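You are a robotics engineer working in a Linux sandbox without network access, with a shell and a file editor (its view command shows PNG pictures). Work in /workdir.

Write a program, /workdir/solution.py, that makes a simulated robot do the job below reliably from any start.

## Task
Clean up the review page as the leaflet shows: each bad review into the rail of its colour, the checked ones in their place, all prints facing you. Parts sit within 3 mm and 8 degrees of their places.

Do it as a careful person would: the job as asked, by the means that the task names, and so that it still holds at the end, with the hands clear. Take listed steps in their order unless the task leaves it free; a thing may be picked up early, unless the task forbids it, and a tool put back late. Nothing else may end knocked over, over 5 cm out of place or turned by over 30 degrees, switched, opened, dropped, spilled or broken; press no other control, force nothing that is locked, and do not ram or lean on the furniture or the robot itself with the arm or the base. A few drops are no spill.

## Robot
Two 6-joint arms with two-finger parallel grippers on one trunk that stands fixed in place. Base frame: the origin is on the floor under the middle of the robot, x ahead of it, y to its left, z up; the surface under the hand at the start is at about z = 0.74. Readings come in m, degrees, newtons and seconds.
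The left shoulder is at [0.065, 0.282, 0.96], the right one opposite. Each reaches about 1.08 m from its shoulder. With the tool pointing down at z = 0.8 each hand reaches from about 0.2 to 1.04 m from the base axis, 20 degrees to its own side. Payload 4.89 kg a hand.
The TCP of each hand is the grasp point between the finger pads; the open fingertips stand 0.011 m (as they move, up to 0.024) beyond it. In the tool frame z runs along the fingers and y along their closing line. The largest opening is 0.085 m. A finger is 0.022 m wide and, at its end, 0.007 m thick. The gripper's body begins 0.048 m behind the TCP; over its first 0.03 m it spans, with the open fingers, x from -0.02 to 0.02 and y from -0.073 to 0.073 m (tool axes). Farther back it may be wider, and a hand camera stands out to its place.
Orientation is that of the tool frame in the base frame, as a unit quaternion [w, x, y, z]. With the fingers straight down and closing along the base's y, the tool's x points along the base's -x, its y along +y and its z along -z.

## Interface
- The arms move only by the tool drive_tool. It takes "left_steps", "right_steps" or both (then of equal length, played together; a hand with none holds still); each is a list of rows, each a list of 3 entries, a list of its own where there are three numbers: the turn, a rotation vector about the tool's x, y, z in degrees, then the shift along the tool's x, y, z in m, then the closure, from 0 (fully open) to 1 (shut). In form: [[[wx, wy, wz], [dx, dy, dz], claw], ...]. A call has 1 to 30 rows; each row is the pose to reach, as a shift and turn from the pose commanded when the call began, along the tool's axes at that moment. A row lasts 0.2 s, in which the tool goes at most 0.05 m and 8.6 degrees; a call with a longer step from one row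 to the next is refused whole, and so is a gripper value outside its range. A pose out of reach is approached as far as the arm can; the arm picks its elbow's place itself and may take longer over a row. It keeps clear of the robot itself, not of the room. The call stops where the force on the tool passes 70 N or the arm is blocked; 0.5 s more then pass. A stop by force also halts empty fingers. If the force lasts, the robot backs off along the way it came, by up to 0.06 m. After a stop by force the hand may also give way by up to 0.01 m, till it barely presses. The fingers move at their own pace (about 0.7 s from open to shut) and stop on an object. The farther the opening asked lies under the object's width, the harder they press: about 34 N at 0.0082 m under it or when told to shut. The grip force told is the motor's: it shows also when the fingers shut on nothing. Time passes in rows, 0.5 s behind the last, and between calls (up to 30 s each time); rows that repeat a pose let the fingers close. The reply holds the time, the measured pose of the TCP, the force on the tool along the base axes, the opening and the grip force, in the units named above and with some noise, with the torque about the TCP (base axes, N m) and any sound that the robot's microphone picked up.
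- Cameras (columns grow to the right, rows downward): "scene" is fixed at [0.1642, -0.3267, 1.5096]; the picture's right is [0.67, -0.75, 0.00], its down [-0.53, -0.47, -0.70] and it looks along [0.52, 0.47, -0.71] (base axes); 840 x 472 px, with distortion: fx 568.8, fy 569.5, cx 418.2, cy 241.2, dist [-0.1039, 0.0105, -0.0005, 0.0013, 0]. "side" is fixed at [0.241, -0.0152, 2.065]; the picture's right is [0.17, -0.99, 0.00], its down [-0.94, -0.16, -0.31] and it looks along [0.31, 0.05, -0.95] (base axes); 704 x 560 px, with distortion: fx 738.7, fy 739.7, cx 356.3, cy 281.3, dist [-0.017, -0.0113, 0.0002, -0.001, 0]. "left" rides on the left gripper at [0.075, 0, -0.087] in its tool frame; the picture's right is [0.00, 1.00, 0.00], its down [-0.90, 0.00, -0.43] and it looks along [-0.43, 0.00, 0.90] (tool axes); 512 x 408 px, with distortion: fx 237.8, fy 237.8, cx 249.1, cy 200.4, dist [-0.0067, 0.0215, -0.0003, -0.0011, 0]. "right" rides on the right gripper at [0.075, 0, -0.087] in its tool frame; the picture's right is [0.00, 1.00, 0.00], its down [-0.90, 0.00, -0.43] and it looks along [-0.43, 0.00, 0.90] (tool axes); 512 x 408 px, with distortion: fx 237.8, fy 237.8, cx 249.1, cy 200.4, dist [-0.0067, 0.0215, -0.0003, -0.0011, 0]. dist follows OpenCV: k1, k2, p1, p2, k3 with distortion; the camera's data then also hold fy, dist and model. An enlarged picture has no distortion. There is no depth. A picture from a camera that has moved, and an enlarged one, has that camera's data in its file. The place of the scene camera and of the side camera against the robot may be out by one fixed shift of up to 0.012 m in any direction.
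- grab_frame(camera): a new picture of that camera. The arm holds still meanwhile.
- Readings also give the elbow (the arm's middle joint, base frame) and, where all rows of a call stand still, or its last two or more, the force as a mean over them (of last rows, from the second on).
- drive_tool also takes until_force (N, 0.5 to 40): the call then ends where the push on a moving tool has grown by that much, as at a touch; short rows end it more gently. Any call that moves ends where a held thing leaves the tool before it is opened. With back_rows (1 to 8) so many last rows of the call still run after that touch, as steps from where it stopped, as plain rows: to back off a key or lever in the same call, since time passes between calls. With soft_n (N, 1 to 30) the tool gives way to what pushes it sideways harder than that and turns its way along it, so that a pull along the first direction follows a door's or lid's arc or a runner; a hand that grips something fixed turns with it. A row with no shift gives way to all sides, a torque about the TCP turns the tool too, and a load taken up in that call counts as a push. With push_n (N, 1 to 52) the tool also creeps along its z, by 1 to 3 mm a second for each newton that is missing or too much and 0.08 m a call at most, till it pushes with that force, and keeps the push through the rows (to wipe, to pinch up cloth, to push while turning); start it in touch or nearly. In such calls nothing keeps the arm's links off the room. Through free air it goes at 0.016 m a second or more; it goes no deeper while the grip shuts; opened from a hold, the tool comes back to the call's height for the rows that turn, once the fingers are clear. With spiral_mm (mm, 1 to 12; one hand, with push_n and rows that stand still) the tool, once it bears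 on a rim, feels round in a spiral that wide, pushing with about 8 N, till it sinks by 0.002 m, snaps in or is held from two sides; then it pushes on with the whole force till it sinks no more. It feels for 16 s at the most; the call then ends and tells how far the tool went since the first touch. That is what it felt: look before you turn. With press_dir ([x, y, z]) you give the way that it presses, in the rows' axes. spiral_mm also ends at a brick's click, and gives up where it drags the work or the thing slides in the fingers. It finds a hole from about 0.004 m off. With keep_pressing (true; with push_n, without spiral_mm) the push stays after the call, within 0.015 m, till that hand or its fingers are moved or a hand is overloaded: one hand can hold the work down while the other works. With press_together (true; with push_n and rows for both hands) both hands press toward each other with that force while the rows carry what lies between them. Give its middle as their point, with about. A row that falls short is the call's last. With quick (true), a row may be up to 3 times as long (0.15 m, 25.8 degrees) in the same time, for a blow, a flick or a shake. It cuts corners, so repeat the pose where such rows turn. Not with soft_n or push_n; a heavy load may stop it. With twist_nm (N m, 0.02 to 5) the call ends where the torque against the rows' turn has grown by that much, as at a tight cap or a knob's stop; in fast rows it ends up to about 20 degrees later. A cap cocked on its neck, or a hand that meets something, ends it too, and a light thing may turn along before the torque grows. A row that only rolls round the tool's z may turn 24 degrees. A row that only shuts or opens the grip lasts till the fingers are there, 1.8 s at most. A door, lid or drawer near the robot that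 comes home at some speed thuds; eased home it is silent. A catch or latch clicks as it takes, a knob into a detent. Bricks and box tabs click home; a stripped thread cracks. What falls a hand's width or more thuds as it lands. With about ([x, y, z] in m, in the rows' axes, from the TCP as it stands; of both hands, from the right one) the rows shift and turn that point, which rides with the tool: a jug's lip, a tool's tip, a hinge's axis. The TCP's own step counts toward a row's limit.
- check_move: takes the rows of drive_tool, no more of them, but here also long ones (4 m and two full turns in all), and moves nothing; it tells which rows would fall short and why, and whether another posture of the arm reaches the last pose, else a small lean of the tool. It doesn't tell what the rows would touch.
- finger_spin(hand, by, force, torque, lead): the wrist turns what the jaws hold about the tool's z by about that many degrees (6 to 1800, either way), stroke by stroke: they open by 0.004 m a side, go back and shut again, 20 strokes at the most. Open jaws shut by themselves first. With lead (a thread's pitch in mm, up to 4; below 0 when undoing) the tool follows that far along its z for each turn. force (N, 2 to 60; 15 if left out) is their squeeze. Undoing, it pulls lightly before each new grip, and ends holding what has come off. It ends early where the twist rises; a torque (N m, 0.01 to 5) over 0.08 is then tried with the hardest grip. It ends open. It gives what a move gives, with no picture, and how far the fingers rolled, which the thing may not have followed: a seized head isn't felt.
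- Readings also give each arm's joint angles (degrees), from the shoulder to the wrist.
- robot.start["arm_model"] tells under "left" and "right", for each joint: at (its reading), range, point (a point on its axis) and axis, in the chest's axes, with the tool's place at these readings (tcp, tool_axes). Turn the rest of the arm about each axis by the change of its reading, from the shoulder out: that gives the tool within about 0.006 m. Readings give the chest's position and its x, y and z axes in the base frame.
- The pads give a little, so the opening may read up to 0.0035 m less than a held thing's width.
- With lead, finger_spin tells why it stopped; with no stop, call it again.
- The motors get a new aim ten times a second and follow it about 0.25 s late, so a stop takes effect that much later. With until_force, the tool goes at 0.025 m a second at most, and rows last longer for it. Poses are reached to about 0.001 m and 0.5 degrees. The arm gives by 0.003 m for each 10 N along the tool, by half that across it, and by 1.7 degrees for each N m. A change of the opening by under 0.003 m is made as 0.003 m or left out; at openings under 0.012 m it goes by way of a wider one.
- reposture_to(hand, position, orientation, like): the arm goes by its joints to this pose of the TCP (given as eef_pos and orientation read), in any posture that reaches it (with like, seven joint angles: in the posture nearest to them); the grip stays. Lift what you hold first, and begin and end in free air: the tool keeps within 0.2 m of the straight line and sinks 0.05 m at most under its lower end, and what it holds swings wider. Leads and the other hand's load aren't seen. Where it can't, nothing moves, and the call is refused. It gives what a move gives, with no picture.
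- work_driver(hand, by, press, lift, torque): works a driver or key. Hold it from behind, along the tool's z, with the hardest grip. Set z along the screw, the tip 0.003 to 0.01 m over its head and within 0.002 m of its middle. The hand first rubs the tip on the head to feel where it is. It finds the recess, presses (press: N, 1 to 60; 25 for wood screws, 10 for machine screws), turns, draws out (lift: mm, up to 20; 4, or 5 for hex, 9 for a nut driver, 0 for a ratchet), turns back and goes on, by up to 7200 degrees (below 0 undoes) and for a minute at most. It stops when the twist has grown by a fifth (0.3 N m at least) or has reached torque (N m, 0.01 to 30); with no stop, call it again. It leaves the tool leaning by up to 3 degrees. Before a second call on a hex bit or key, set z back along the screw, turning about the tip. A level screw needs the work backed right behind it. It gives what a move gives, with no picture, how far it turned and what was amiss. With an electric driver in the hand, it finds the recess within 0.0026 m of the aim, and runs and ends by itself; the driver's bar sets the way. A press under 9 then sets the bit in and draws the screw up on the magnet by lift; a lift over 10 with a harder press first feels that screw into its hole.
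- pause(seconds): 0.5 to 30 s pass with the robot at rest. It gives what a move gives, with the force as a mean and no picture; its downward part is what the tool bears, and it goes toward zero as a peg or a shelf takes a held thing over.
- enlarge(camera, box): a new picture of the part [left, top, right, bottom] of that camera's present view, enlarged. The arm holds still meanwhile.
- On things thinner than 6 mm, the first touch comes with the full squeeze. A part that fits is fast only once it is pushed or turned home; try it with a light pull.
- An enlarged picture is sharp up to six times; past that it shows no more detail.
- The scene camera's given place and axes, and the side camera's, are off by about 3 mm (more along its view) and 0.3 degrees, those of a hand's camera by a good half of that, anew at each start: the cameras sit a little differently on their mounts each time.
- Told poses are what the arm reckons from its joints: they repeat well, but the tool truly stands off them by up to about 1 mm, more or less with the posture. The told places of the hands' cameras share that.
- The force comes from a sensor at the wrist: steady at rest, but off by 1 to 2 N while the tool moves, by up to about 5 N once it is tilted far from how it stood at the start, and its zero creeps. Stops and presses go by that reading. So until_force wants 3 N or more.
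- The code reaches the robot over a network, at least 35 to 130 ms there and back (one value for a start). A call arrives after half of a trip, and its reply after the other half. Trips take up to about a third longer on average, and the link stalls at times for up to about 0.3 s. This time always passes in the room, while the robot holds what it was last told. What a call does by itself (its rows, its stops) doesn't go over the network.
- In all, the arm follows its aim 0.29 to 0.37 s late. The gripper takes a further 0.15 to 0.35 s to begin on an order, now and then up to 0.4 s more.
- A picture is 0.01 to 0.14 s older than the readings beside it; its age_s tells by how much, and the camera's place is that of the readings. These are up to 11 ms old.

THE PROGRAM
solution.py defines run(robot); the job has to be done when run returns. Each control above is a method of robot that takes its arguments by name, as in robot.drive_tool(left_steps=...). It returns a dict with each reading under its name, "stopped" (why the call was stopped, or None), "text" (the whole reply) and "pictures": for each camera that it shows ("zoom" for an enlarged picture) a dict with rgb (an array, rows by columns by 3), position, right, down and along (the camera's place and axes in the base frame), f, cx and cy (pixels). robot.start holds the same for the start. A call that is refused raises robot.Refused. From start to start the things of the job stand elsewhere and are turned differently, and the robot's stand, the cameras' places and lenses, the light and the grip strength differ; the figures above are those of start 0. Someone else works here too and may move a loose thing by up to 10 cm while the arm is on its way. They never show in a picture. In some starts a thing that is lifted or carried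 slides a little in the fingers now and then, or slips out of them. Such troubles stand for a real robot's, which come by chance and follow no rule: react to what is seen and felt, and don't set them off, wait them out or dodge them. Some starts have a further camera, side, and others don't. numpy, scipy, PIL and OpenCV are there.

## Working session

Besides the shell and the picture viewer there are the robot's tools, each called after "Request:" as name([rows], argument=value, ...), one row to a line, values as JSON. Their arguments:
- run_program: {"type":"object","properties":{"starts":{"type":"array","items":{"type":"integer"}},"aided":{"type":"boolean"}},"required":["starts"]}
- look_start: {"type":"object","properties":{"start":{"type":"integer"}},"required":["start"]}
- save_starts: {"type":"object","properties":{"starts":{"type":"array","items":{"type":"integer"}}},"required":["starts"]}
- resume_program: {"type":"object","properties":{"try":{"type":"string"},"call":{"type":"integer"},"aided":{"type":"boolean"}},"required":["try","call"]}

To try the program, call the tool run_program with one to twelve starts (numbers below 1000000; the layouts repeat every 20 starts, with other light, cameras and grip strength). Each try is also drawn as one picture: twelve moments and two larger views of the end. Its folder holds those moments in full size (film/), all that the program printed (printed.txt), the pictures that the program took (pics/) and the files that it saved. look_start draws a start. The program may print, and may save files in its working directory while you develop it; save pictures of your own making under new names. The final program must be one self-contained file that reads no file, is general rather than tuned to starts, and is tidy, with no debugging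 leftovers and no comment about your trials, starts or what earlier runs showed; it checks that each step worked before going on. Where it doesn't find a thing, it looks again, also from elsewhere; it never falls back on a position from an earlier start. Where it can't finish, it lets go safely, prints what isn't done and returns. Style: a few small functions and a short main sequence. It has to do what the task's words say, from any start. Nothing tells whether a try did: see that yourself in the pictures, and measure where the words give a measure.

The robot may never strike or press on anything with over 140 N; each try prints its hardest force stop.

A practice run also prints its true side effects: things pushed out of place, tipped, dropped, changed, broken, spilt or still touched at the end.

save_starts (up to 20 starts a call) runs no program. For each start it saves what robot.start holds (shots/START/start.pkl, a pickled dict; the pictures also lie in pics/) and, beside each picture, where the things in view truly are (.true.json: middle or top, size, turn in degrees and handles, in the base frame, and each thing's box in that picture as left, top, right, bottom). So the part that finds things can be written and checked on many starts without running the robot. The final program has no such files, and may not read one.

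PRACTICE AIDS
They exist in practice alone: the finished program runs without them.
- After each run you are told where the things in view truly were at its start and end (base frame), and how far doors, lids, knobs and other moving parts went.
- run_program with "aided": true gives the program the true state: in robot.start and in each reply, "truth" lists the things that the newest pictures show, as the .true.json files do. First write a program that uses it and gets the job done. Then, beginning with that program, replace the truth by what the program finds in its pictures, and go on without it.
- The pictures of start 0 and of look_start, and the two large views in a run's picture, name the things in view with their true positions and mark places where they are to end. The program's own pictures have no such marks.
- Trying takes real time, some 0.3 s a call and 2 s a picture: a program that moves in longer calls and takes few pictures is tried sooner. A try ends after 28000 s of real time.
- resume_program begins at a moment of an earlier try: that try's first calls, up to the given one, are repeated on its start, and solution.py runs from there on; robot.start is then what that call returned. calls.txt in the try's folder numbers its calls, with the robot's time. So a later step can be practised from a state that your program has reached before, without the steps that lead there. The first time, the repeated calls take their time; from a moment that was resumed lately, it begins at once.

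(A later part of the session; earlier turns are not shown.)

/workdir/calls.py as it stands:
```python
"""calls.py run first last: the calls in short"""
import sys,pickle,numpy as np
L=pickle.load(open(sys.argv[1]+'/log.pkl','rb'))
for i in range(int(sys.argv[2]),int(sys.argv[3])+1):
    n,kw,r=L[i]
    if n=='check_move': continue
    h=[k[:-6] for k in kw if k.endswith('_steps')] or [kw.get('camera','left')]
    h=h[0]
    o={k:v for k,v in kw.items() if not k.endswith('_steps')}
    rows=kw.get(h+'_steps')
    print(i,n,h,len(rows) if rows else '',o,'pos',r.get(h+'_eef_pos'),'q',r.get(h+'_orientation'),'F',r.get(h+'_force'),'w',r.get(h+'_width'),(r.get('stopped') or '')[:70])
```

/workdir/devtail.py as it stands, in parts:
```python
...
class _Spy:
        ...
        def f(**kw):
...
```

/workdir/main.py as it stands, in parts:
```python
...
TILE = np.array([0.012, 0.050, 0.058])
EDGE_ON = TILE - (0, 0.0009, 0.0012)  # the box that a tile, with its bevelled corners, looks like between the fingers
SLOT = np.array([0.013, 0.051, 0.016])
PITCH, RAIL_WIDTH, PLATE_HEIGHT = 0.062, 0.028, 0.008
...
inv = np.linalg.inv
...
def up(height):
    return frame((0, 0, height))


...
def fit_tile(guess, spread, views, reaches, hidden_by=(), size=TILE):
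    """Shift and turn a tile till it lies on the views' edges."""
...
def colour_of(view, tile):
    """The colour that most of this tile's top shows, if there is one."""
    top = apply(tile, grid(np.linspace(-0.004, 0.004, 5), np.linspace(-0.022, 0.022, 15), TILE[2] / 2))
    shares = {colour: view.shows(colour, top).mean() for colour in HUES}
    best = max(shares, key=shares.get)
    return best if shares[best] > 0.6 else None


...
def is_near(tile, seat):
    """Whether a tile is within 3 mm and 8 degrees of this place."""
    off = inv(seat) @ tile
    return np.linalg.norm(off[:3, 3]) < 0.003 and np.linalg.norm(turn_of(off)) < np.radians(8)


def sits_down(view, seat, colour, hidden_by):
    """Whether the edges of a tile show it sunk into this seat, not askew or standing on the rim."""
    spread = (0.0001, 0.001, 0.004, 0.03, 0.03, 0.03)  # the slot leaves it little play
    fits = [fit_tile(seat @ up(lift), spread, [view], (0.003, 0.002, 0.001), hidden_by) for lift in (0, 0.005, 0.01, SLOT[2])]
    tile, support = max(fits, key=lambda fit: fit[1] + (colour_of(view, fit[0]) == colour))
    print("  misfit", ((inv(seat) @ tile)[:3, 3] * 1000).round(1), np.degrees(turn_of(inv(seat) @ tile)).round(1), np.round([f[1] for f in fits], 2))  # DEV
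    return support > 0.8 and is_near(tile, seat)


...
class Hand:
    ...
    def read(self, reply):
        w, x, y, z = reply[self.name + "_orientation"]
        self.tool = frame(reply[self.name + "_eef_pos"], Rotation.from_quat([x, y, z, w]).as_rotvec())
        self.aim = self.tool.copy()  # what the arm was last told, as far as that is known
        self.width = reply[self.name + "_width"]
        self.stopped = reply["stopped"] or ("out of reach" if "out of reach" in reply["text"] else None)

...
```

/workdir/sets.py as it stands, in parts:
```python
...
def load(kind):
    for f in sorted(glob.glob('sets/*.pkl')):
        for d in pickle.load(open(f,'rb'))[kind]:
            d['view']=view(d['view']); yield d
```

```bash
cd /workdir && sed -n 780,1100p main.py; cat build.sh; cat devtail.py
```

```text
    if colour_of(view, source.pose) != source.colour:
        source.colour = None
        raise Trouble("the tile has left its slot")
    take(desk.hand, source.pose @ flip)
    source.colour = None


def insert(desk, slot):
    """Measure the held tile beside its slot, push it in, let go and check it."""
    hand = desk.hand
    for attempt in range(4):
        beside = frame((-0.034, 0, 0)) @ slot.pose @ GRIP
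        hand.carry(up(TRAVEL_Z - beside[2, 3]) @ beside)
        hand.held = inv(hand.tool) @ measure_held(hand.look(HELD_BOX), hand.tool @ hand.held, slot.due)
        hand.carry(slot.pose @ up(SLOT[2] + 0.018) @ inv(hand.held))
        relocate(slot.rack, hand.look(), [(hand.tool @ hand.held, TILE + 0.002, None)])
        goal = slot.pose @ inv(hand.held)
        if hand.move(up(SLOT[2] + 0.004) @ goal, until_force=5, pace=0.004):
            print("  over", ((inv(slot.pose) @ hand.tool @ hand.held)[:3, 3] * 1000).round(2))  # DEV
            hand.move(up(-0.007) @ goal, until_force=5, pace=0.003)
        print("  pushed", ((inv(slot.pose) @ hand.tool @ hand.held)[:3, 3] * 1000).round(2))  # DEV
        if attempt and hand.holds() and hand.tool[2, 3] > goal[2, 3] + SLOT[2] / 2:
            hand.drive([hand.tool] * 3, push_n=8, spiral_mm=2.5)
            print("  spiral", ((inv(slot.pose) @ hand.tool @ hand.held)[:3, 3] * 1000).round(2))  # DEV
        if hand.holds() and -0.004 < hand.tool[2, 3] - goal[2, 3] < SLOT[2] / 2:
            release(desk)
            if not check_seat(desk, slot, slot.due):
                raise Trouble(f"the {slot.due} tile doesn't sit right")
            return
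        hand.move(up(0.025) @ hand.tool, pace=0.008)
    raise Trouble(f"the {slot.due} tile doesn't go into its slot")


def check_seat(desk, slot, colour):
    """Look whether a tile of this colour sits down in the slot with its print to the front, and note it if so."""
    slot.colour = colour
    view = read_slot(desk, slot)
    facing, slot.colour = slot.colour == colour and not slot.reversed, None
    if facing and sits_down(view, slot.pose, colour, desk.solids()):
        slot.colour = colour
    return slot.colour == colour


# ---------------------------------------------------------------- a tile that lies loose

def search_views(desk):
    """Views of the table: from close by where a tile was last seen, then from farther up, by whichever arm reaches."""
    places = [(desk.last_seen[:2] - (0.02, 0), 0.04, (90, -90))]
    places += [(desk.page.pose[:2, 3] + (x, y), height, yaws) for x, y, height, yaws in (
        (-0.06, 0.24, 0.08, (-90, 90)), (-0.06, 0.0, 0.08, (90, -90)), (-0.06, -0.27, 0.08, (-90, 90)),
        (0.04, -0.36, 0.16, (0, -45)), (0.04, 0.42, 0.16, (0, 45)), (-0.1, 0.1, 0.22, (0, 90, -90)))]
    return desk.views_from([tool_at((*place, TRAVEL_Z + height), yaw) for place, height, yaws in places for yaw in yaws])


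def look_round(desk, spot):
    """Enlarged views of a spot from up to three sides."""
    views = []
    for hand in desk.hands():
        for yaw in (90, 0, -90, -45, 45):
            poses = (tool_at((*spot[:2], TRAVEL_Z), yaw) @ frame((back, 0, 0)) for back in (0.08, 0.16))
            for pose in itertools.islice(filter(hand.reaches, poses), 1):
                hand.travel(pose, OPENING)
                column, row = hand.look().project(spot).round()
                views.append(hand.look([int(column - 85), int(row - 68), int(column + 85), int(row + 68)]))
            if len(views) == 3:
                return views
    return views


def find_loose(desk, colour):
    """Search for a lost tile of this colour. Gives the poses that it may have; none if it turns up in a slot."""
    solids, examined = desk.solids(), []
    empty = [slot for slot in desk.slots if not slot.colour]
    seats = [slot.pose for slot in empty]
    for view in search_views(desk):
        for spot in stray_spots(view, colour, desk):
            if any(np.linalg.norm(spot - other) < 0.025 for other in examined):
                continue
            examined.append(spot)
            views = look_round(desk, spot)
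            if len(views) < 2:
                continue
            tile, share, support = fit_loose(views, colour, spot, solids, seats)
            print("  loose", colour, spot.round(3), tile[:3, 3].round(4), tile[:3, :3].T.round(2).tolist(), round(share, 2), round(support, 2))  # DEV
            if share > 0.35 and support > 0.5:
                desk.last_seen = tile[:3, 3]
                return ways_round(views, tile, solids)
        for slot in [slot for slot in empty if colour_of(view, slot.pose) == colour]:
            empty.remove(slot)
            if check_seat(desk, slot, colour):
                return []
    raise Trouble(f"the lost {colour} tile can't be found")


def in_range(tool):
    return tilt(tool) < MOST_TILT and abs(heading(tool)) < MOST_HEADING


def fits_there(tool, solids, width, spare=SPARE):
    return in_range(tool) and all(clearance(hand_solids(tool @ up(-back), width, spare), solids) > 0.0015 for back in (0, APPROACH))


def deepest_hold(tile, squared, way, axis, solids):
    """The deepest grip along this way that has room, if the jaws bear well enough there to square the tile up."""
    width = TILE[axis]
    faces = np.moveaxis(grid(*[(-half, half) if k == axis else np.arange(0.001 - half, half, 0.002)
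                               for k, half in enumerate(TILE / 2)]), axis, 0).reshape(2, -1, 3)
    for depth in np.arange(0.004, 0.05, 0.002):
        grip = way @ up(-depth)
        x, y, z = np.moveaxis(apply(inv(squared @ grip) @ tile, faces), -1, 0)
        between = (abs(x) < 0.011) & (z < fingertip(width))
        bearing = between.sum(axis=1).min() * 0.002 ** 2
        if bearing < (0.0002 if axis == 0 else 0.00005):
            return None
        spare = 2 * abs(y[between]).max() - width + SPARE
        if width + spare < OPENING and fits_there(squared @ grip, solids, width, spare):
            return bearing, (squared, grip, width, spare)


def holds_on(tile, solids, skew):
    """Ways to grip a tile where it lies, the jaws askew by up to so many degrees: area that bears, what take needs."""
    for axis, across in enumerate((spin(90), np.eye(4), spin(90, axis=0))):
        for angle, roll, _ in itertools.product(range(0, 360, 15), (0, 180), range(1 + skew // 2)):
            squared = tile @ frame(turn=np.radians(skew) * random.uniform(-1, 1, 3))
            way = across @ spin(angle, axis=1) @ spin(roll) @ frame((skew * random.uniform(-0.0005, 0.0005), 0, 0))
            hold = in_range(squared @ way) and deepest_hold(tile, squared, way, axis, solids)
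            if hold:
                yield hold


def rests(desk):
    """Poses for a tile on the free spots from which it can be taken and turned further upright: cost, pose."""
    found, solids = [], desk.solids()
    for axis, quarters in ((0, 0), (0, 1), (0, -1), (0, 2), (0, -2), (1, 1), (1, -1)):
        side = spin(90 * quarters, axis)
        next_grip = spin(45 * np.sign(quarters) - 90 * quarters, axis) @ (GRIP, EDGE_GRIP)[axis]
        for yaw, spot in itertools.product(range(-150, 181, 30), FREE_SPOTS):
            tile = desk.page.pose @ frame((*spot, PLATE_HEIGHT + abs(side[2, :3]) @ TILE / 2)) @ spin(yaw) @ side
            if any(fits_there(tile @ next_grip @ spin(roll), solids, TILE[axis]) for roll in (0, 180 * bool(quarters))):
                unseen = axis == 0 and abs(yaw) > 90  # its print would face away
                found.append((100 * abs(quarters) + 250 * axis + 60 * unseen + abs(yaw) / 30 + 20 * abs(spot[1]), tile))
    return found


def ways_down(places, solids, grip, width):
    """The places that a tile so held can be put on, those that leave least to do first: cost, place."""
    ways = sorted(((cost + max(tilt(place @ grip) - 40, 0), place) for cost, place in places), key=lambda way: way[0])
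    return ((cost, place) for cost, place in ways if fits_there(place @ grip, solids, width))


def put_down(desk, place=None):
    """Lower the held tile till it touches: on this place, else on the best in reach, else as it is held."""
    hand = desk.hand
    grip = inv(hand.held)
    if place is None:
        as_held = hand.tool @ hand.held
        as_held[:3, 3] = apply(desk.page.pose, (*FREE_SPOTS[0], 0.04))
        ways = itertools.islice(ways_down(rests(desk), desk.solids(), grip, hand.width), 30)
        place = next((place for _, place in ways if hand.reaches(place @ grip)), as_held)
    print("  stand", place[:3, 3].round(3), round(heading(place @ grip)), round(tilt(place @ grip)))  # DEV
    hand.carry(up(0.045) @ place @ grip)
    hand.move(up(-0.03) @ place @ grip, until_force=4, pace=0.003)
    print("  stood", ((hand.tool - place @ grip)[:3, 3] * 1000).round(1), hand.width)  # DEV
    release(desk)


def plans_for(desk, tiles, slot):
    """Lists of things to do with a loose tile, the surest first: cost, what take needs, where the tile goes."""
    places, solids = rests(desk), desk.solids()
    if len(tiles) == 1 and fits_there(tiles[0] @ GRIP, solids, TILE[0]):
        yield [(0, (tiles[0], GRIP), up(0.06) @ slot.pose)]
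    for skew in (0, 12, 28):
        plans = []
        for bearing, (tile, grip, width, spare) in (hold for tile in tiles for hold in holds_on(tile, solids, skew)):
            for cost, place in itertools.islice(ways_down(places, solids, grip, width), 2):
                plans.append((cost + max(tilt(tile @ grip) - 40, 0) - 5e4 * bearing, (tile, grip, width, spare), place))
        print("  plans", skew, len(plans))  # DEV
        yield sorted(plans, key=lambda plan: plan[0])


def ways_out(desk, tile):
    """Straight ways to slide a tile under the shut fingers, those that end with most room round it first."""
    solids, found = desk.solids(), []
    tall = [box for box in solids if apply(box[0], CORNERS * box[1])[:, 2].max() > TABLE_Z + 2 * PLATE_HEIGHT]
    touch = tile[:3, 3] + (0, 0, (TILE / 2 / (abs(tile[2, :3]) + 1e-9)).min() + fingertip(0))
    front = apply(desk.page.pose, (*FREE_SPOTS[0], 0))
    for yaw, angle in itertools.product(range(-90, 91, 30), np.radians(np.arange(0, 360, 15))):
        for length in np.arange(0, 0.11, 0.01):
            shift = frame(length * np.array([np.cos(angle), np.sin(angle), 0]))
            start, slid = tool_at(touch, yaw), [(up(0.002) @ shift @ tile, TILE - 0.004, None)]
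            if clearance(slid, solids) < 0 or not fits_there(shift @ start, solids, 0, 0):
                break
            to_front = front[:2] - (shift @ tile)[:2, 3]
            if length > 0.015 and to_front[0] < 0.01:
                found.append((min(clearance(slid, tall), 0.04) - 0.15 * np.linalg.norm(to_front), start, shift @ start))
    return [way[1:] for way in sorted(found, key=lambda way: -way[0])[:30]]


def drag(desk, tile):
    """Press lightly on a tile that can't be gripped where it lies, and slide it away from there."""
    ways = ways_out(desk, tile)
    for hand in desk.hands() if ways else ():
        for start, end in ways:
            if hand.reaches(start, end):
                print("  drag", start[:3, 3].round(3), end[:3, 3].round(3), round(heading(start)))  # DEV
                hand.travel(up(0.02) @ start, 0)
                hand.move(up(-0.005) @ start, until_force=4, pace=0.003)
                touch = hand.tool
                for pose in straight_path(touch, [end @ inv(start) @ touch], 0.02):
                    if not hand.move(pose, push_n=5, pace=0.005) or hand.tool[2, 3] < touch[2, 3] - 0.006:
                        break
                print("  dragged", ((hand.tool - end)[:3, 3] * 1000).round(1), hand.stopped)  # DEV
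                return release(desk)
    raise Trouble("the loose tile can't be got at where it lies")


def recover(desk, slot):
    """Bring a lost tile into its slot, or else to where it is easier to take."""
    tiles = find_loose(desk, slot.due)
    if len(tiles) == 1 and is_near(tiles[0], slot.pose):
        slot.colour, slot.reversed = slot.due, False
    if slot.colour or not tiles:
        return
    for plans in plans_for(desk, tiles, slot):
        plans = [plan for plan in plans if all(abs(plan[1][0] @ plan[1][1] - tool).max() > 0.1 for tool in desk.failed)]
        for hand in desk.hands() if plans else ():
            for cost, (tile, grip, *widths), place in plans[:40]:
                if hand.reaches(tile @ grip, place @ grip):
                    print("  turn", round(cost), widths, round(heading(tile @ grip)), round(tilt(tile @ grip)), "<", grip[:3, 3].round(3))  # DEV
                    desk.failed.append(tile @ grip)
                    take(hand, tile, grip, *widths)
                    desk.failed.clear()
                    return insert(desk, slot) if grip is GRIP else put_down(desk, place)
    desk.failed.clear()
    drag(desk, tiles[0])


# ---------------------------------------------------------------- the job

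def transfer(desk, sources, slot):
    """Bring one of the tiles in the sources to the slot, or at least to where the other arm can take it."""
    in_reach = (source for hand in desk.hands() for source in sources
                if hand.reaches(source.pose @ spin(180 * source.reversed) @ HOVER, slot.pose @ HOVER))
    source = next(in_reach, sources[0])
    print("move", slot.due, desk.hand.name, source.rack.name, source.seat[:2, 3], source.reversed)  # DEV
    take_from(desk, source)
    if desk.hand.reaches(slot.pose @ HOVER):
        insert(desk, slot)
    else:
        put_down(desk)


def free_hand(desk):
    """Put down what the working hand still holds, or note where it lost a tile."""
    hand = desk.hand
    if hand.holds():
        put_down(desk)
    elif hand.claw == 1:
        desk.last_seen = hand.tool[:3, 3]
        hand.grip(TILE[0] + SPARE)


def fill(desk, slot):
    """Get a tile of the right colour into a slot, trying again after each trouble."""
    troubles = 0
    for _ in range(HANDLINGS):
        sources = [other for other in desk.slots if other.colour == slot.due and not other.done]
        if slot.done or (slot.colour and slot not in sources) or troubles == TROUBLES:
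            return
        try:
            free_hand(desk)
            if not sources or (desk.misses(slot.due) and troubles < TROUBLES - 2):
                recover(desk, slot)
            else:
                transfer(desk, [slot] if slot.colour else sources, slot)
        except Trouble as trouble:
            print("Trouble:", trouble)
            troubles += 1
            desk.hand.move(up(max(TRAVEL_Z - desk.hand.tool[2, 3], 0)) @ desk.hand.tool)


def run(robot):
    desk = Desk(robot)
    try:
        survey(desk)
        for slot in desk.page.slots:
            fill(desk, slot)
        free_hand(desk)
        desk.hand.park()
    except (Trouble, robot.Refused) as trouble:
        print("Given up:", trouble)
    undone = [slot.due for slot in desk.page.slots if not slot.done]
    print("Not done: places for tiles in " + ", ".join(undone) if undone else "Done: all tiles sit in their places.")
#!/bin/bash
# usage: build.sh [drop chance] [move chance] [seed]
cd /workdir; { cat main.py; echo "_DROP = ${1:-0}; _MOVE = ${2:-0}; _SEED = ${3:-0}"; cat devtail.py; } > solution.py


import pickle as _pickle, time as _time, io as _io, contextlib as _cl, traceback as _tb
_run = run
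_DROP = globals().get('_DROP', 0)      # chance of a staged drop per carry
_MOVE = globals().get('_MOVE', 0)      # chance of a staged error in the holder's believed place
class _Spy:
    def __init__(s, robot):
        s._r = robot; s.start = robot.start; s.Refused = robot.Refused
        s.log = [('start', {}, s._strip(robot.start))]; s.last = robot.start
        s.rng = np.random.default_rng(int(abs(robot.start['left_eef_pos'][0]) * 1e4 + sum(p['rgb'].sum() for p in (robot.start.get('pictures') or {}).values())) + globals().get('_SEED', 0)); s.cool = 0
    def _strip(s, r):
        d = {k: v for k, v in r.items() if k != 'pictures'}
        d['pictures'] = {c: {k: v for k, v in p.items() if k != 'rgb'} for c, p in (r.get('pictures') or {}).items()}
        return d
    def _call(s, n, kw):
        if n == 'drive_tool' and _DROP and len(kw) == 1:
            key = next(iter(kw)); rows = kw[key]; h = key[:-6]
            far = [k for k, row in enumerate(rows) if np.hypot(*row[1][:2]) > 0.01]
            if rows[0][2] == 1 and s.last[h + '_width'] > 0.006 and len(far) > 3 and s.cool <= 0 and s.rng.random() < _DROP:
                k = int(s.rng.choice(far)); s.cool = 1
                more = [[r[0], r[1], 1.0 if j < k - 1 else max(1 - s.last[h + '_width'] / 0.085 - 0.1, 0)] for j, r in enumerate(rows[:k + 3])]
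                s._r.drive_tool(**{key: more})
                r = dict(s._r.drive_tool(**{key: [[[0, 0, 0], [0, 0, 0], 1.0]] * 2})); r['stopped'] = 'staged drop'
                return r
        return getattr(s._r, n)(**kw)
    def __getattr__(s, n):
        def f(**kw):
            r = s._call(n, kw)
            if 'left_width' in r: s.last = r
            s.log.append((n, kw, s._strip(r)))
            for line in r.get('text', '').split('\n'):
                if 'heard' in line: print('   ## call', len(s.log) - 1, line)
            if r.get('stopped') and 'changed by as much' not in r['stopped'] and 'sank and bears' not in r['stopped']: print('   ## call', len(s.log) - 1, r['stopped'])
            if r.get('pictures'): print('      pic', len(s.log) - 1)
            return r
        return f
def run(robot):
    spy = _Spy(robot); t0 = _time.process_time(); buf = _io.StringIO()
    g = globals(); fill0, tf0 = g['fill'], g['take_from']
    def fill1(desk, slot):
        spy.cool = 0; return fill0(desk, slot)
    def tf1(desk, source, *a):
        if _MOVE and source.rack is desk.holder and spy.rng.random() < _MOVE:
            d = spy.rng.uniform(-1, 1, 2) * 0.075
            if spy.rng.random() < 0.4: d = np.array([[0.068, 0], [-0.068, 0], [0, 0.062], [0, -0.062], [0.068, 0.031], [-0.068, 0.031]][spy.rng.integers(6)])
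            print('staged move', d.round(3)); desk.holder.pose = desk.holder.pose @ frame((*d, 0))
        return tf0(desk, source, *a)
    def survey1(desk):   # for resumed tries: the slots' contents from the truth
        for h in (desk.hand, desk.idle): h.grip(OPENING); h.move(up(max(TRAVEL_Z - h.tool[2, 3], 0)) @ h.tool); h.park()
        T = spy.grab_frame(camera='scene')['truth']
        find_rack(desk, desk.page, IN_FRONT)
        def stock(rack):
            for slot in rack.slots:
                t = [t for t in T if t['name'].endswith(' tile') and np.linalg.norm(slot.pose[:3, 3] - t['centre']) < 0.008]
                slot.colour = {'spam': 'red', 'fake': 'orange', 'comp': 'blue', 'five': 'green', 'four': 'yellow'}[t[0]['name'][:4]] if t else None
                slot.reversed = bool(t) and t[0]['yaw'] > 0
        stock(desk.page)
        views = calibrate(desk.hand, desk.page); desk.swap(); find_leaflet(desk, views + calibrate(desk.hand, desk.page))
        t = next(t for _, _, r in spy.log for t in r.get('truth') or [] if t['name'] == 'tile holder'); desk.holder.pose = frame((*t['centre'][:2], TABLE_Z)) @ spin(t['yaw'] + 90); stock(desk.holder)
        print('stock', [s.colour for s in desk.slots])
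    if robot.start['time_s'] > 1: g['survey'] = survey1
    g['fill'], g['take_from'] = fill1, tf1
    try:
        with _cl.redirect_stdout(buf):
            try: _run(spy)
            except Exception: print('CRASH', _tb.format_exc())
    finally:
        g['fill'], g['take_from'] = fill0, tf0
        _pickle.dump(spy.log, open('log.pkl', 'wb')); out = buf.getvalue().replace('np.float64', '').replace('np.int64', ''); open('out.txt', 'w').write(out)
        L = out.split('\n')
        print('troubles', sum(l.startswith('Trouble') for l in L), 'staged', out.count('## call') and out.count('staged drop'), 'pushes', out.count('pushed'), 'cpu', round(_time.process_time() - t0), '|', ' | '.join(l[:100] for l in L if l.startswith(('Given', 'Not done', 'Done', 'CRASH'))))
```

```bash
cd /workdir && cat grab_all.py; echo ------; cat sets.py; echo ------; cat t_seat.py; echo ------; cat d_tmp.py; ls sets; ls runs | tail -20
```

```text
"""Replay runs with their own code; keep the views of the seat checks, held tiles and holder visits."""
import replay, pickle, sys, io, contextlib, copy, numpy as np, types, os
os.makedirs('sets',exist_ok=True)
def pack(v): return dict(gripper=v.gripper,told=v.pose,focal=v.focal,centre=v.centre,distortion=v.distortion,rgb=v.rgb.astype(np.float16))
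for run in sys.argv[1:]:
    src=open(run+'/solution.py').read(); M=types.ModuleType('m'); exec(src[:src.index('\n_DROP =')],M.__dict__)
    F=replay.Fake(run); out=dict(seat=[],held=[],holder=[]); st={}
    def truth(p):
        T=[t for t in F.L[F.i][2].get('truth',[]) if t['name'].endswith('tile')]
        return min(T,key=lambda t:np.linalg.norm(p-t['centre']),default=None)
    rs,mh,rl,cs=M.read_slot,M.measure_held,M.relocate,M.check_seated
    def read_slot(desk,slot):
        due=slot.colour; v=rs(desk,slot)
        if due!='unread':
            c=slot.colour; slot.colour=None
            out['seat'].append(dict(run=run,i=F.i,view=pack(v),tile=slot.pose,solids=desk.solids(),colour=slot.due,truth=truth(slot.pose[:3,3]))); slot.colour=c
        return v
    def measure_held(view,tile,colour):
        p=mh(view,tile,colour); out['held'].append(dict(run=run,i=F.i,view=pack(view),tile=tile,colour=colour,got=p,truth=truth(tile[:3,3]))); return p
    def relocate(rack,view,*a):
        r=rl(rack,view,*a)
        if rack.name=='holder' and r: out['holder'].append(dict(run=run,i=F.i,view=pack(view),pose=rack.pose,colours=[s.colour for s in rack.slots]))
        return r
    M.read_slot,M.measure_held,M.relocate=read_slot,measure_held,relocate
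    # the same staged moves as in the run
    lines=open(run+'/out.txt').read().split('\n')
    staged={}; pic=0
    for l in lines:
        if l.strip().startswith('pic'): pic=int(l.split()[1])
        if l.startswith('staged move'): staged[pic]=np.array(l[l.index('[')+1:l.index(']')].split(),float)
    tf=M.take_from
    def take_from(desk,source,*a):
        k=max(j for j in F.files if j<=F.i)
        if k in staged: desk.holder.pose=desk.holder.pose@M.frame((*staged.pop(k),0))
        return tf(desk,source,*a)
    M.take_from=take_from
    with contextlib.redirect_stdout(io.StringIO()):
        try: M.run(F)
        except replay.End as e: print(e,file=sys.stderr)
    pickle.dump(out,open('sets/'+os.path.basename(run)+'.pkl','wb')); print(run,{k:len(v) for k,v in out.items()},flush=True)
------
import pickle, glob, numpy as np, main
class H: mount=np.eye(4)
def view(d):
    v=main.View.__new__(main.View); v.__dict__.update(d); v.hand=H; v.rgb=v.rgb.astype(np.float32); v.masks=main.colour_masks(v.rgb); return v
def load(kind):
    for f in sorted(glob.glob('sets/*.pkl')):
        for d in pickle.load(open(f,'rb'))[kind]:
            d['view']=view(d['view']); yield d
------
import sets, main, numpy as np, sys, io, contextlib
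from main import *
D=list(sets.load('seat')); W={}; ok=0
for d in D:
    t=d['truth']; off=np.linalg.norm(t['centre']-d['tile'][:3,3])*1000
    with contextlib.redirect_stdout(io.StringIO()) as b: r=sits_down(d['view'],d['tile'],d['colour'],d['solids'])
    ok+=r
    if r!=(off<4) or not r: print(d['run'],d['i'],round(off,1),r,b.getvalue().strip())
    with contextlib.redirect_stdout(io.StringIO()):
        for name,m in dict(l5=up(-0.005),l13=up(-0.013),l16=frame((0.002,0,-0.016)),l16y=frame((0,0.003,-0.016)),t10=up(-0.01)@spin(10,1)).items():
            W[name]=W.get(name,0)+sits_down(d['view'],d['tile']@m,d['colour'],d['solids'])
print(len(D),ok,W)
------
import sets, main, numpy as np, cv2, pickle
from main import *
from PIL import Image
ims=[]
for d in pickle.load(open('sets/020_start111.pkl','rb'))['seat']:
    if d['i']<380: continue
    v=sets.view(d['view']); im=v.rgb.clip(0,255).astype(np.uint8).copy()
    t,s=fit_tile(d['tile'],(0.0001,0.001,0.004,0.03,0.03,0.03),[v],(0.003,0.002,0.001),d['solids'])
    edges=box_edges(t,TILE)
    i,part,target,normal,w=v.match(edges,[(t,TILE,None),*d['solids']],0.001)
    P=v.project(edges[i,0]+part[:,None]*(edges[i,1]-edges[i,0]))
    for p,q,ww,nn in zip(P,target,w,normal):
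        cv2.circle(im,tuple(np.round(p).astype(int).tolist()),3,(255,0,255) if ww==0 else (255,0,0) if abs((p-q)@nn)>0.0006 else (0,255,255),1)
    ims.append(cv2.resize(im,(512,408))); print(d['i'],s)
ims=(ims+ims)[:6]
Image.fromarray(np.vstack([np.hstack(ims[:3]),np.hstack(ims[3:6])])).save('/tmp/a.png')
015_start107.pkl
015_start112.pkl
015_start116.pkl
015_start119.pkl
016_start101.pkl
016_start104.pkl
016_start122.pkl
016_start123.pkl
016_start126.pkl
016_start128.pkl
016_start101
016_start104
016_start122
016_start123
016_start126
016_start128
017_start128
018_start128
019_start105
019_start109
019_start110
019_start113
019_start117
019_start120
020_start102
020_start103
020_start106
020_start108
020_start111
020_start137
```

```bash
cd /workdir && sed -i 's/rs,mh,rl,cs=M.read_slot,M.measure_held,M.relocate,M.check_seated/rs,mh,rl=M.read_slot,M.measure_held,M.relocate/' grab_all.py && (timeout 570 python grab_all.py runs/020_start111 runs/020_start102 2>&1 | tail -5) & (cd /workdir && sleep 1; timeout 570 python grab_all.py runs/020_start103 runs/020_start106 2>&1 | tail -5); wait
```

```text
runs/020_start111 {'seat': 17, 'held': 15, 'holder': 16}
runs/020_start102 {'seat': 14, 'held': 17, 'holder': 15}
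runs/020_start103 {'seat': 14, 'held': 18, 'holder': 15}
runs/020_start106 {'seat': 15, 'held': 16, 'holder': 16}
```

```bash
cd /workdir && python d_tmp.py
```

```text
393 1.0
417 0.76
425 0.7692307692307693
449 0.4583333333333333
490 0.9615384615384616
513 0.76
```

View /tmp/a.png

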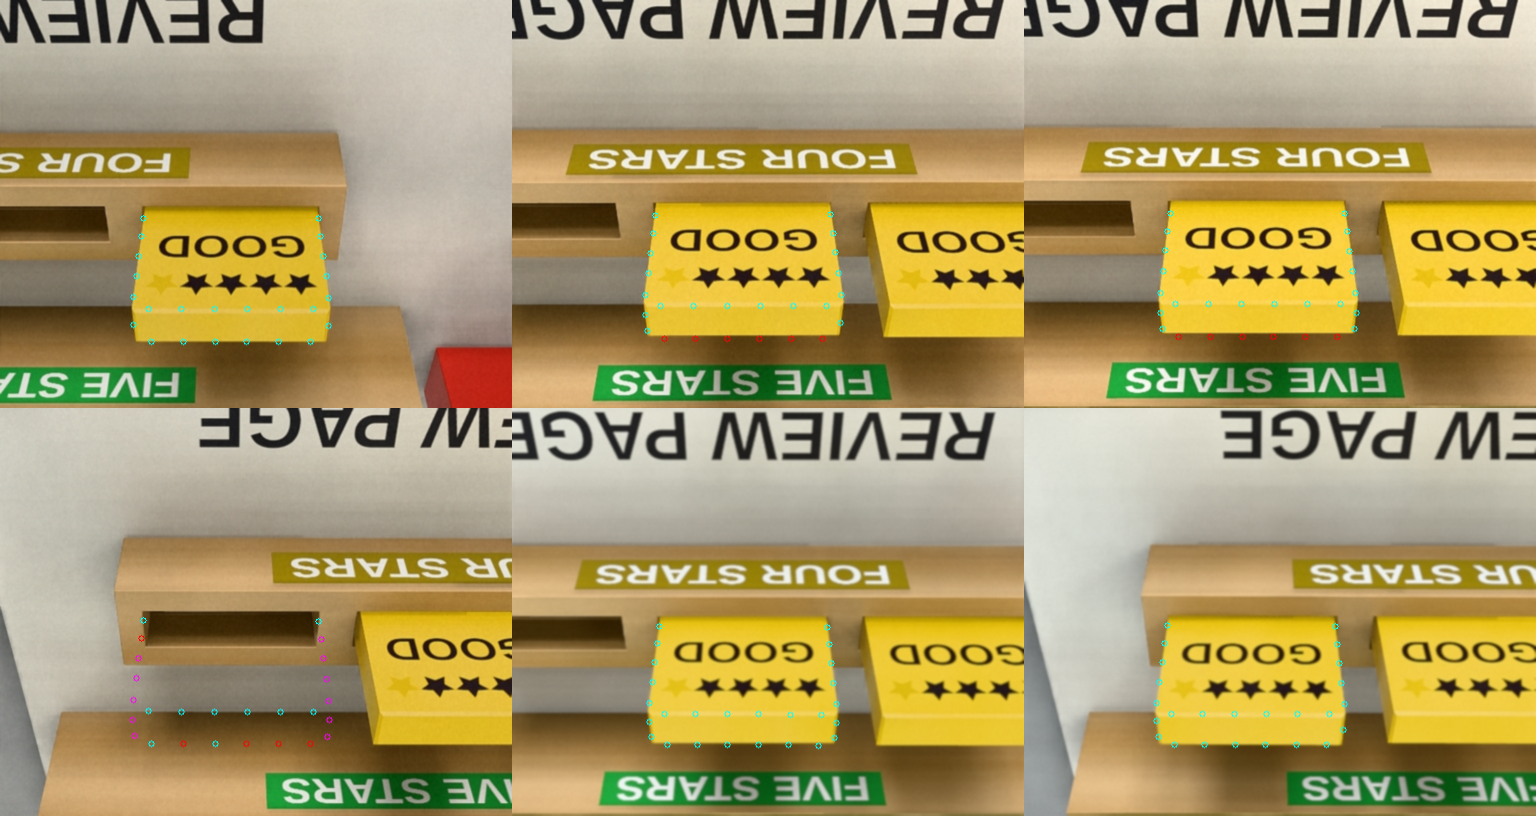

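```bash
cd /workdir && (timeout 570 python grab_all.py runs/020_start108 runs/020_start137 runs/019_start105 runs/019_start109 2>&1 | tail -5) & (cd /workdir && sleep 1; timeout 570 python grab_all.py runs/019_start110 runs/019_start113 runs/019_start120 runs/019_start117 2>&1 | tail -5); wait
```

```text
runs/020_start108 {'seat': 14, 'held': 14, 'holder': 14}
runs/020_start137 {'seat': 14, 'held': 18, 'holder': 16}
runs/019_start105 {'seat': 14, 'held': 15, 'holder': 20}
runs/019_start109 {'seat': 15, 'held': 17, 'holder': 16}
runs/019_start110 {'seat': 15, 'held': 15, 'holder': 16}
runs/019_start113 {'seat': 14, 'held': 14, 'holder': 19}
runs/019_start120 {'seat': 15, 'held': 15, 'holder': 18}
runs/019_start117 {'seat': 13, 'held': 14, 'holder': 16}
```

```bash
cd /workdir && cat > t_seat2.py <<'EOF'
import sets, main, numpy as np, sys, pickle
from main import *
D=list(sets.load('seat'))
half=int(sys.argv[1])
spread=(0.0001,0.001,0.004,0.03,0.03,0.03)
sizes=dict(full=TILE, thin=TILE-(0.0005,0,0), thin2=TILE-(0.0005,0.0004,0.0006), thin3=TILE-(0,0.0003,0.0008))
out=[]
for d in D[half::2]:
    t=d['truth']; off=np.linalg.norm(t['centre']-d['tile'][:3,3])*1000 if t else 99
    row=dict(run=d['run'],i=d['i'],off=off)
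    for name,size in sizes.items():
        fits=[fit_tile(d['tile']@up(l),spread,[d['view']],(0.003,0.002,0.001),d['solids'],size) for l in (0,0.005,0.01,SLOT[2])]
        tile,s=max(fits,key=lambda f:f[1]+(colour_of(d['view'],f[0])==d['colour']))
        row[name]=(s,is_near(tile,d['tile']),(inv(d['tile'])@tile)[2,3]*1000)
    out.append(row)
pickle.dump(out,open(f'/tmp/seat{half}.pkl','wb'))
EOF
(timeout 570 python t_seat2.py 0 &  timeout 570 python t_seat2.py 1; wait)
python - <<'EOF'
import pickle, numpy as np
R=pickle.load(open('/tmp/seat0.pkl','rb'))+pickle.load(open('/tmp/seat1.pkl','rb'))
G=[r for r in R if r['off']<4]; B=[r for r in R if r['off']>=4]
print(len(G),len(B))
for k in ('full','thin','thin2','thin3'):
    s=np.array([r[k][0] for r in G]); z=np.array([r[k][2] for r in G])
    print(k,np.sort(s)[:14].round(2),'near',sum(r[k][1] for r in G),'z',z.min().round(1),z.mean().round(1),z.max().round(1))
    print('   bad',[(r['run'][5:],r['i'],round(r['off']),round(r[k][0],2),r[k][1]) for r in B])
for r in sorted(G,key=lambda r:r['full'][0])[:12]: print(r['run'],r['i'],round(r['off'],1),[round(r[k][0],2) for k in ('full','thin','thin2','thin3')])
EOF
```

```text
bash:  5428 Killed                     timeout 570 python t_seat2.py 1
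Traceback (most recent call last):
  File "<stdin>", line 2, in <module>
FileNotFoundError: [Errno 2] No such file or directory: '/tmp/seat1.pkl'
```

```bash
cd /workdir && free -m && sed -i 's/^D=list(sets.load(.seat.))/import itertools; D=sets.load("seat")/; s/for d in D\[half::2\]:/for d in itertools.islice(D,half,None,2):/' t_seat2.py && timeout 570 python t_seat2.py 1
cat > t_seat2b.py <<'EOF'
import pickle, numpy as np
R=pickle.load(open('/tmp/seat0.pkl','rb'))+pickle.load(open('/tmp/seat1.pkl','rb'))
G=[r for r in R if r['off']<4]; B=[r for r in R if r['off']>=4]
print(len(G),len(B))
K=[k for k in R[0] if k not in ('run','i','off')]
for k in K:
    s=np.array([r[k][0] for r in G]); z=np.array([r[k][2] for r in G])
    print(k,np.sort(s)[:14].round(2),'near',sum(r[k][1] for r in G),'z',z.min().round(1),z.mean().round(1),z.max().round(1))
    print('   bad',[(r['run'][5:],r['i'],round(r['off']),round(float(r[k][0]),2),bool(r[k][1])) for r in B])
for r in sorted(G,key=lambda r:r[K[0]][0])[:12]: print(r['run'],r['i'],round(r['off'],1),[round(float(r[k][0]),2) for k in K])
EOF
python t_seat2b.py
```

```text
               total        used        free      shared  buff/cache   available
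Mem:            3984         364        3626          13         225        3620
Swap:              0           0           0
301 5
full [0.76 0.77 0.77 0.84 0.92 0.92 0.92 0.92 0.92 0.92 0.96 0.96 0.96 0.96] near 301 z -1.2 -0.1 1.8
   bad [('016_start101', 453, 9, 0.68, True), ('019_start120', 420, 122, 0.33, True), ('020_start106', 201, 62, 0.46, False), ('019_start109', 353, 115, 0.48, False), ('020_start111', 449, 62, 0.46, True)]
thin [0.88 0.88 0.88 0.92 0.96 0.96 0.96 0.96 0.96 0.96 0.96 0.96 0.96 0.96] near 301 z -1.0 0.2 1.4
   bad [('016_start101', 453, 9, 0.64, True), ('019_start120', 420, 122, 0.33, True), ('020_start106', 201, 62, 0.47, False), ('019_start109', 353, 115, 0.46, False), ('020_start111', 449, 62, 0.58, True)]
thin2 [0.79 0.79 0.79 0.79 0.88 0.88 0.88 0.88 0.88 0.88 0.92 0.92 0.92 0.92] near 301 z -0.8 0.7 1.9
   bad [('016_start101', 453, 9, 0.54, True), ('019_start120', 420, 122, 0.33, True), ('020_start106', 201, 62, 0.56, False), ('019_start109', 353, 115, 0.5, False), ('020_start111', 449, 62, 0.58, True)]
thin3 [0.71 0.77 0.77 0.8  0.83 0.88 0.88 0.92 0.92 0.92 0.96 0.96 0.96 0.96] near 301 z -0.6 0.4 1.7
   bad [('016_start101', 453, 9, 0.6, True), ('019_start120', 420, 122, 0.35, True), ('020_start106', 201, 62, 0.47, False), ('019_start109', 353, 115, 0.48, False), ('020_start111', 449, 62, 0.42, False)]
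runs/020_start111 513 0.8 [0.76, 1.0, 1.0, 0.83]
runs/020_start111 425 0.7 [0.77, 1.0, 0.79, 0.71]
runs/020_start111 417 0.7 [0.77, 1.0, 0.79, 0.77]
runs/019_start109 634 1.0 [0.84, 1.0, 1.0, 1.0]
runs/019_start110 219 1.5 [0.92, 1.0, 1.0, 0.96]
runs/020_start106 368 1.1 [0.92, 0.96, 0.96, 0.88]
runs/020_start108 619 0.2 [0.92, 1.0, 0.96, 1.0]
runs/016_start122 249 1.2 [0.92, 0.92, 0.88, 0.88]
runs/016_start126 437 0.9 [0.92, 0.96, 0.92, 0.96]
runs/020_start106 398 1.1 [0.92, 1.0, 1.0, 1.0]
runs/016_start126 464 0.9 [0.96, 1.0, 1.0, 0.92]
runs/020_start102 114 1.0 [0.96, 0.96, 0.96, 0.96]
```

```bash
cd /workdir && python - <<'EOF'
s=open('main.py').read()
s=s.replace('''EDGE_ON = TILE - (0, 0.0009, 0.0012)  # the box that a tile, with its bevelled corners, looks like between the fingers
''','''# The boxes that a tile, with its bevelled edges, looks like between the fingers and from the front.
EDGE_ON, FACE_ON = TILE - (0, 0.0009, 0.0012), TILE - (0.0005, 0, 0)
''')
s=s.replace('''    fits = [fit_tile(seat @ up(lift), spread, [view], (0.003, 0.002, 0.001), hidden_by) for lift in (0, 0.005, 0.01, SLOT[2])]
''','''    fits = [fit_tile(seat @ up(lift), spread, [view], (0.003, 0.002, 0.001), hidden_by, FACE_ON)
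            for lift in (0, 0.005, 0.01, SLOT[2])]
''')
s=s.replace("return support > 0.8 and is_near(tile, seat)","return support > 0.75 and is_near(tile, seat)")
open('main.py','w').write(s)
EOF
sed -i 's/^D=list(sets.load(.seat.)); /D=sets.load("seat"); /; s/^print(len(D),ok,W)/print(ok,W)/' t_seat.py
(timeout 570 python t_seat.py > /tmp/t_seat.out 2>&1 &) ; python tr.py runs/020_start103 | head -60; grep -n "out of reach\|Trouble" runs/020_start103/out.txt
```

```text
== runs/020_start103
find holder [ 0.6127 -0.3051  0.74  ] [0.84 0.83 0.84 0.83 0.34 0.37 0.48 0.32] rim in in rim in in rim in DROP 
  @247 v1 blue [0.544, 0.161, 0.799] tilt0 err1.5 0.77/0.96 c[0.03 0.98 ] T0 [] 88 0 in rim in in !![327]the left arm's move ended early: out of reach S[ 0.6 -0.1 -0.2] 0.012 
  @385 v1 green [0.514, -0.04, 0.777] tilt0 err1.3 0.84/0.97 c[0.05 1.31 ] T0 [] 90 0 in in in find holder [ 0.6126 -0.305   0.74  ] [0.88 0.88 0.88 0.88 0.35 0.32 0.27 0.28] in #496 heard: thud #496 stopped in row 18 (right hand): the held thing left the to !![490]the right arm's move ended early: stopped in row 18 
  @513 v1 yellow [0.575, -0.152, 0.777] tilt0 err0.8 0.94/0.83 c[0.82 0.08 0.05 0.03] p0/24 T-29 [0.012, 0.012] 6 15 S[ 1. 0.5 -0.5] 0.012 
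  @539 v1 yellow [0.514, -0.041, 0.778] tilt0 err1.0 0.94/0.8 c[0.03 0.84 ] T0 [] 90 1 in in
168:Trouble: the left arm's move ended early: staged drop
229:Trouble: the left arm's move ended early: out of reach
305:Trouble: the right arm's move ended early: stopped in row 18 (right hand): the held thing left the tool; the commanded pose is now the measured one
```

```bash
cd /workdir && sed -n 215,235p runs/020_start103/out.txt; python calls.py runs/020_start103 316 336
```

```text
  held 0 0.98 [-0.   0.5  0. ] [-0.2 -0.1  0.1] 0.96
      pic 313
  relocate page [-1.   -0.26] -0.02 0.82
  over [4.800e-01 1.000e-02 2.005e+01]
  pushed [ 0.58 -0.09 -0.05]
      pic 320
  relocate page [-0.   -0.06] 0.12 0.82
      pic 321
read page [0.    0.093] green 1.393
  misfit [ 0.  -0.1 -0.1] [0.1 0.  0.4] [1.   0.58 0.74 0.59]
move green left holder [0.068 0.062] False
      pic 327
  relocate holder [ 0.26 -0.12] 2.14 0.83
  stand [ 0.513 -0.04   0.78 ] 92 0
Trouble: the left arm's move ended early: out of reach
  stand [ 0.513 -0.04   0.777] 90 0
  stood [ 0.6 -0.1 -0.2] 0.012
      pic 373
  strays green [(60)]
      pic 376
      pic 377
316 drive_tool left 2 {} pos [0.6506, 0.0524, 0.8296] q [-0.002, 0.709, -0.705, -0.001] F [-0.2, 0.0, 0.7] w 0.0239 
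317 drive_tool left 5 {'until_force': 12} pos [0.6504, 0.0526, 0.8797] q [-0.002, 0.709, -0.705, -0.001] F [0.3, 0.4, -0.4] w 0.0239 
319 drive_tool left 18 {} pos [0.6096, 0.0534, 0.9235] q [0.175, 0.001, 0.985, 0.001] F [-0.5, -0.5, -0.3] w 0.0848 
320 grab_frame left  {'camera': 'left'} pos None q None F None w None 
321 enlarge left  {'camera': 'left', 'box': [176, 100, 336, 228]} pos None q None F None w None 
325 drive_tool left 17 {} pos [0.6767, -0.239, 0.9247] q [0.002, 0.72, -0.694, 0.005] F [0.5, 1.0, 0.4] w 0.0244 
326 drive_tool left 7 {'until_force': 12} pos [0.6795, -0.2408, 0.861] q [-0.001, 0.72, -0.694, -0.006] F [0.0, 0.7, 0.0] w 0.0244 
327 grab_frame left  {'camera': 'left'} pos None q None F None w None 
328 drive_tool left 2 {'until_force': 12} pos [0.6794, -0.2405, 0.8503] q [-0.002, 0.72, -0.694, 0.001] F [0.4, 0.3, 0.1] w 0.0244 
329 drive_tool left 7 {'until_force': 6} pos [0.679, -0.2405, 0.8003] q [0.002, 0.72, -0.694, 0.001] F [0.3, 0.0, 0.3] w 0.0244 
330 drive_tool left 2 {} pos [0.679, -0.2405, 0.8004] q [0.002, 0.72, -0.694, 0.001] F [0.3, 0.2, 0.4] w 0.012 
331 drive_tool left 5 {} pos [0.6789, -0.2403, 0.8247] q [0.002, 0.72, -0.694, 0.001] F [0.0, 0.3, -0.3] w 0.012 
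```

```bash
cd /workdir && python - <<'EOF'
import pickle, numpy as np
L=pickle.load(open('runs/020_start103/log.pkl','rb'))
for i in list(range(322,336))+list(range(360,368)):
    n,kw,r=L[i]
    print(i,n,len(kw.get('left_steps',[])), r.get('left_eef_pos'), r.get('left_joint angles') or r.get('left_joint_angles'))
    if n=='check_move' or 'out of reach' in r['text']: print('    ',r['text'][:600].replace('\n',' | '))
print(L[0][2]['arm_model']['left'])
EOF
cat /tmp/t_seat.out
```

```text
322 check_move 27 None None
     left hand would fall short: row 15, 16, 17, 18, 19, 20, 21 (row 15: joint 3 at its end (1 is at the shoulder); short by 0.027 m and 6.0 degrees; another posture of the arm reaches the last pose)
323 check_move 26 None None
     every row is in reach
324 check_move 19 None None
     every row is in reach
325 drive_tool 17 [0.6767, -0.239, 0.9247] [38.3, 73.4, 0.0, 4.1, 78.1, 89.7, 130.4]
326 drive_tool 7 [0.6795, -0.2408, 0.861] [38.4, 73.5, 0.0, 13.1, 85.9, 90.2, 130.5]
327 grab_frame 0 None None
328 drive_tool 2 [0.6794, -0.2405, 0.8503] [38.4, 71.6, 0.0, 18.8, 90.4, 90.2, 130.5]
329 drive_tool 7 [0.679, -0.2405, 0.8003] [38.3, 72.5, 0.0, 24.1, 96.7, 89.7, 130.4]
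330 drive_tool 2 [0.679, -0.2405, 0.8004] [38.3, 72.5, 0.0, 24.1, 96.8, 89.7, 130.4]
331 drive_tool 5 [0.6789, -0.2403, 0.8247] [38.3, 71.7, 0.0, 22.1, 94.0, 89.7, 130.4]
332 check_move 7 None None
     left hand would fall short: row 1 (row 1: joint 3 at its end (1 is at the shoulder); short by 0.011 m and 0.0 degrees; another posture of the arm reaches the last pose)
333 check_move 8 None None
     left hand would fall short: row 1 (row 1: joint 3 at its end (1 is at the shoulder); short by 0.011 m and 0.0 degrees; another posture of the arm reaches the last pose)
334 check_move 9 None None
     left hand would fall short: row 1 (row 1: joint 3 at its end (1 is at the shoulder); short by 0.011 m and 0.0 degrees; another posture of the arm reaches the last pose)
335 check_move 9 None None
     left hand would fall short: row 1 (row 1: joint 3 at its end (1 is at the shoulder); short by 0.011 m and 0.0 degrees; another posture of the arm reaches the last pose)
360 check_move 21 None None
     left hand would fall short: row 1 (row 1: joint 3 at its end (1 is at the shoulder); short by 0.011 m and 0.0 degrees; another posture of the arm reaches the last pose)
361 check_move 21 None None
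     left hand would fall short: row 1 (row 1: joint 3 at its end (1 is at the shoulder); short by 0.011 m and 0.0 degrees; another posture of the arm reaches the last pose)
362 check_move 28 None None
     left hand would fall short: row 1 (row 1: joint 3 at its end (1 is at the shoulder); short by 0.011 m and 0.0 degrees; another posture of the arm reaches the last pose)
363 drive_tool 12 [0.6784, -0.2389, 0.9147] [38.2, 75.0, 0.0, 2.3, 77.4, 89.7, 130.3]
     time_s: 451.9 | left_eef_pos: [0.6784, -0.2389, 0.9147] | left_orientation: [0.003, 0.72, -0.694, 0.002] | left_force: [0.1, 0.7, -0.6] | left_moment: [-0.11, 0.02, 0.0] | left_width: 0.012 | left_finger_force: 29.9 | left_joint angles: [38.2, 75.0, 0.0, 2.3, 77.4, 89.7, 130.3] | left_elbow: [0.3782, 0.161, 1.0699] | left hand out of reach, approached as far as the arm can: row 3 (row 3: joint 3 at its end (1 is at the shoulder); short by 0.01 m and 0.0 degrees) | right_eef_pos: [0.4809, -0.5597, 1.0799] | right_orientation: [0.001, -0.003, 1.0, 0.001] | right_force: [0.0, -0.2, -0.3] | right_moment: [0.0, 0.02, -0.01]
364 drive_tool 2 [0.6778, -0.2383, 0.9248] [38.2, 72.9, 0.0, 5.2, 78.8, 89.7, 130.3]
365 check_move 7 None None
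     every row is in reach
366 drive_tool 10 [0.5126, -0.0419, 0.9271] [33.5, 25.5, 0.0, 90.7, 115.7, 89.8, 123.8]
367 drive_tool 9 [0.5133, -0.0401, 0.8415] [33.3, 31.3, 0.0, 96.6, 128.2, 89.7, 123.1]
{'at': [16.49, 9.76, 0.0, 98.47, 108.21, 89.98, 16.57], 'range': [[-170.0, 170.0], [-95.0, 112.0], [0.0, 0.0], [2.0, 164.0], [-66.0, 273.0], [-170.0, 170.0], [-175.0, 175.0]], 'point': [[0.06, 0.42, 0.0], [0.0208, 0.2877, 0.0], [0.0208, 0.2877, 0.0], [0.1271, 0.3928, 0.4189], [0.4841, 0.2872, 0.2962], [0.4481, 0.1654, 0.2962], [0.5439, 0.137, 0.1962]], 'axis': [[0.0, 0.0, -1.0], [0.2838, 0.9589, 0.0], [0.0, 0.0, 0.0], [0.2838, 0.9589, 0.0], [-0.2838, -0.9589, 0.0], [0.9589, -0.2838, -0.0003], [0.0004, 0.0002, 1.0]], 'slides': [False, False, False, False, False, False, False], 'tcp': [0.5438, 0.1369, 0.0542], 'tool_axes': [[-1.0, -0.0014, 0.0004], [-0.0014, 1.0, -0.0002], [-0.0004, -0.0002, -1.0]]}
```

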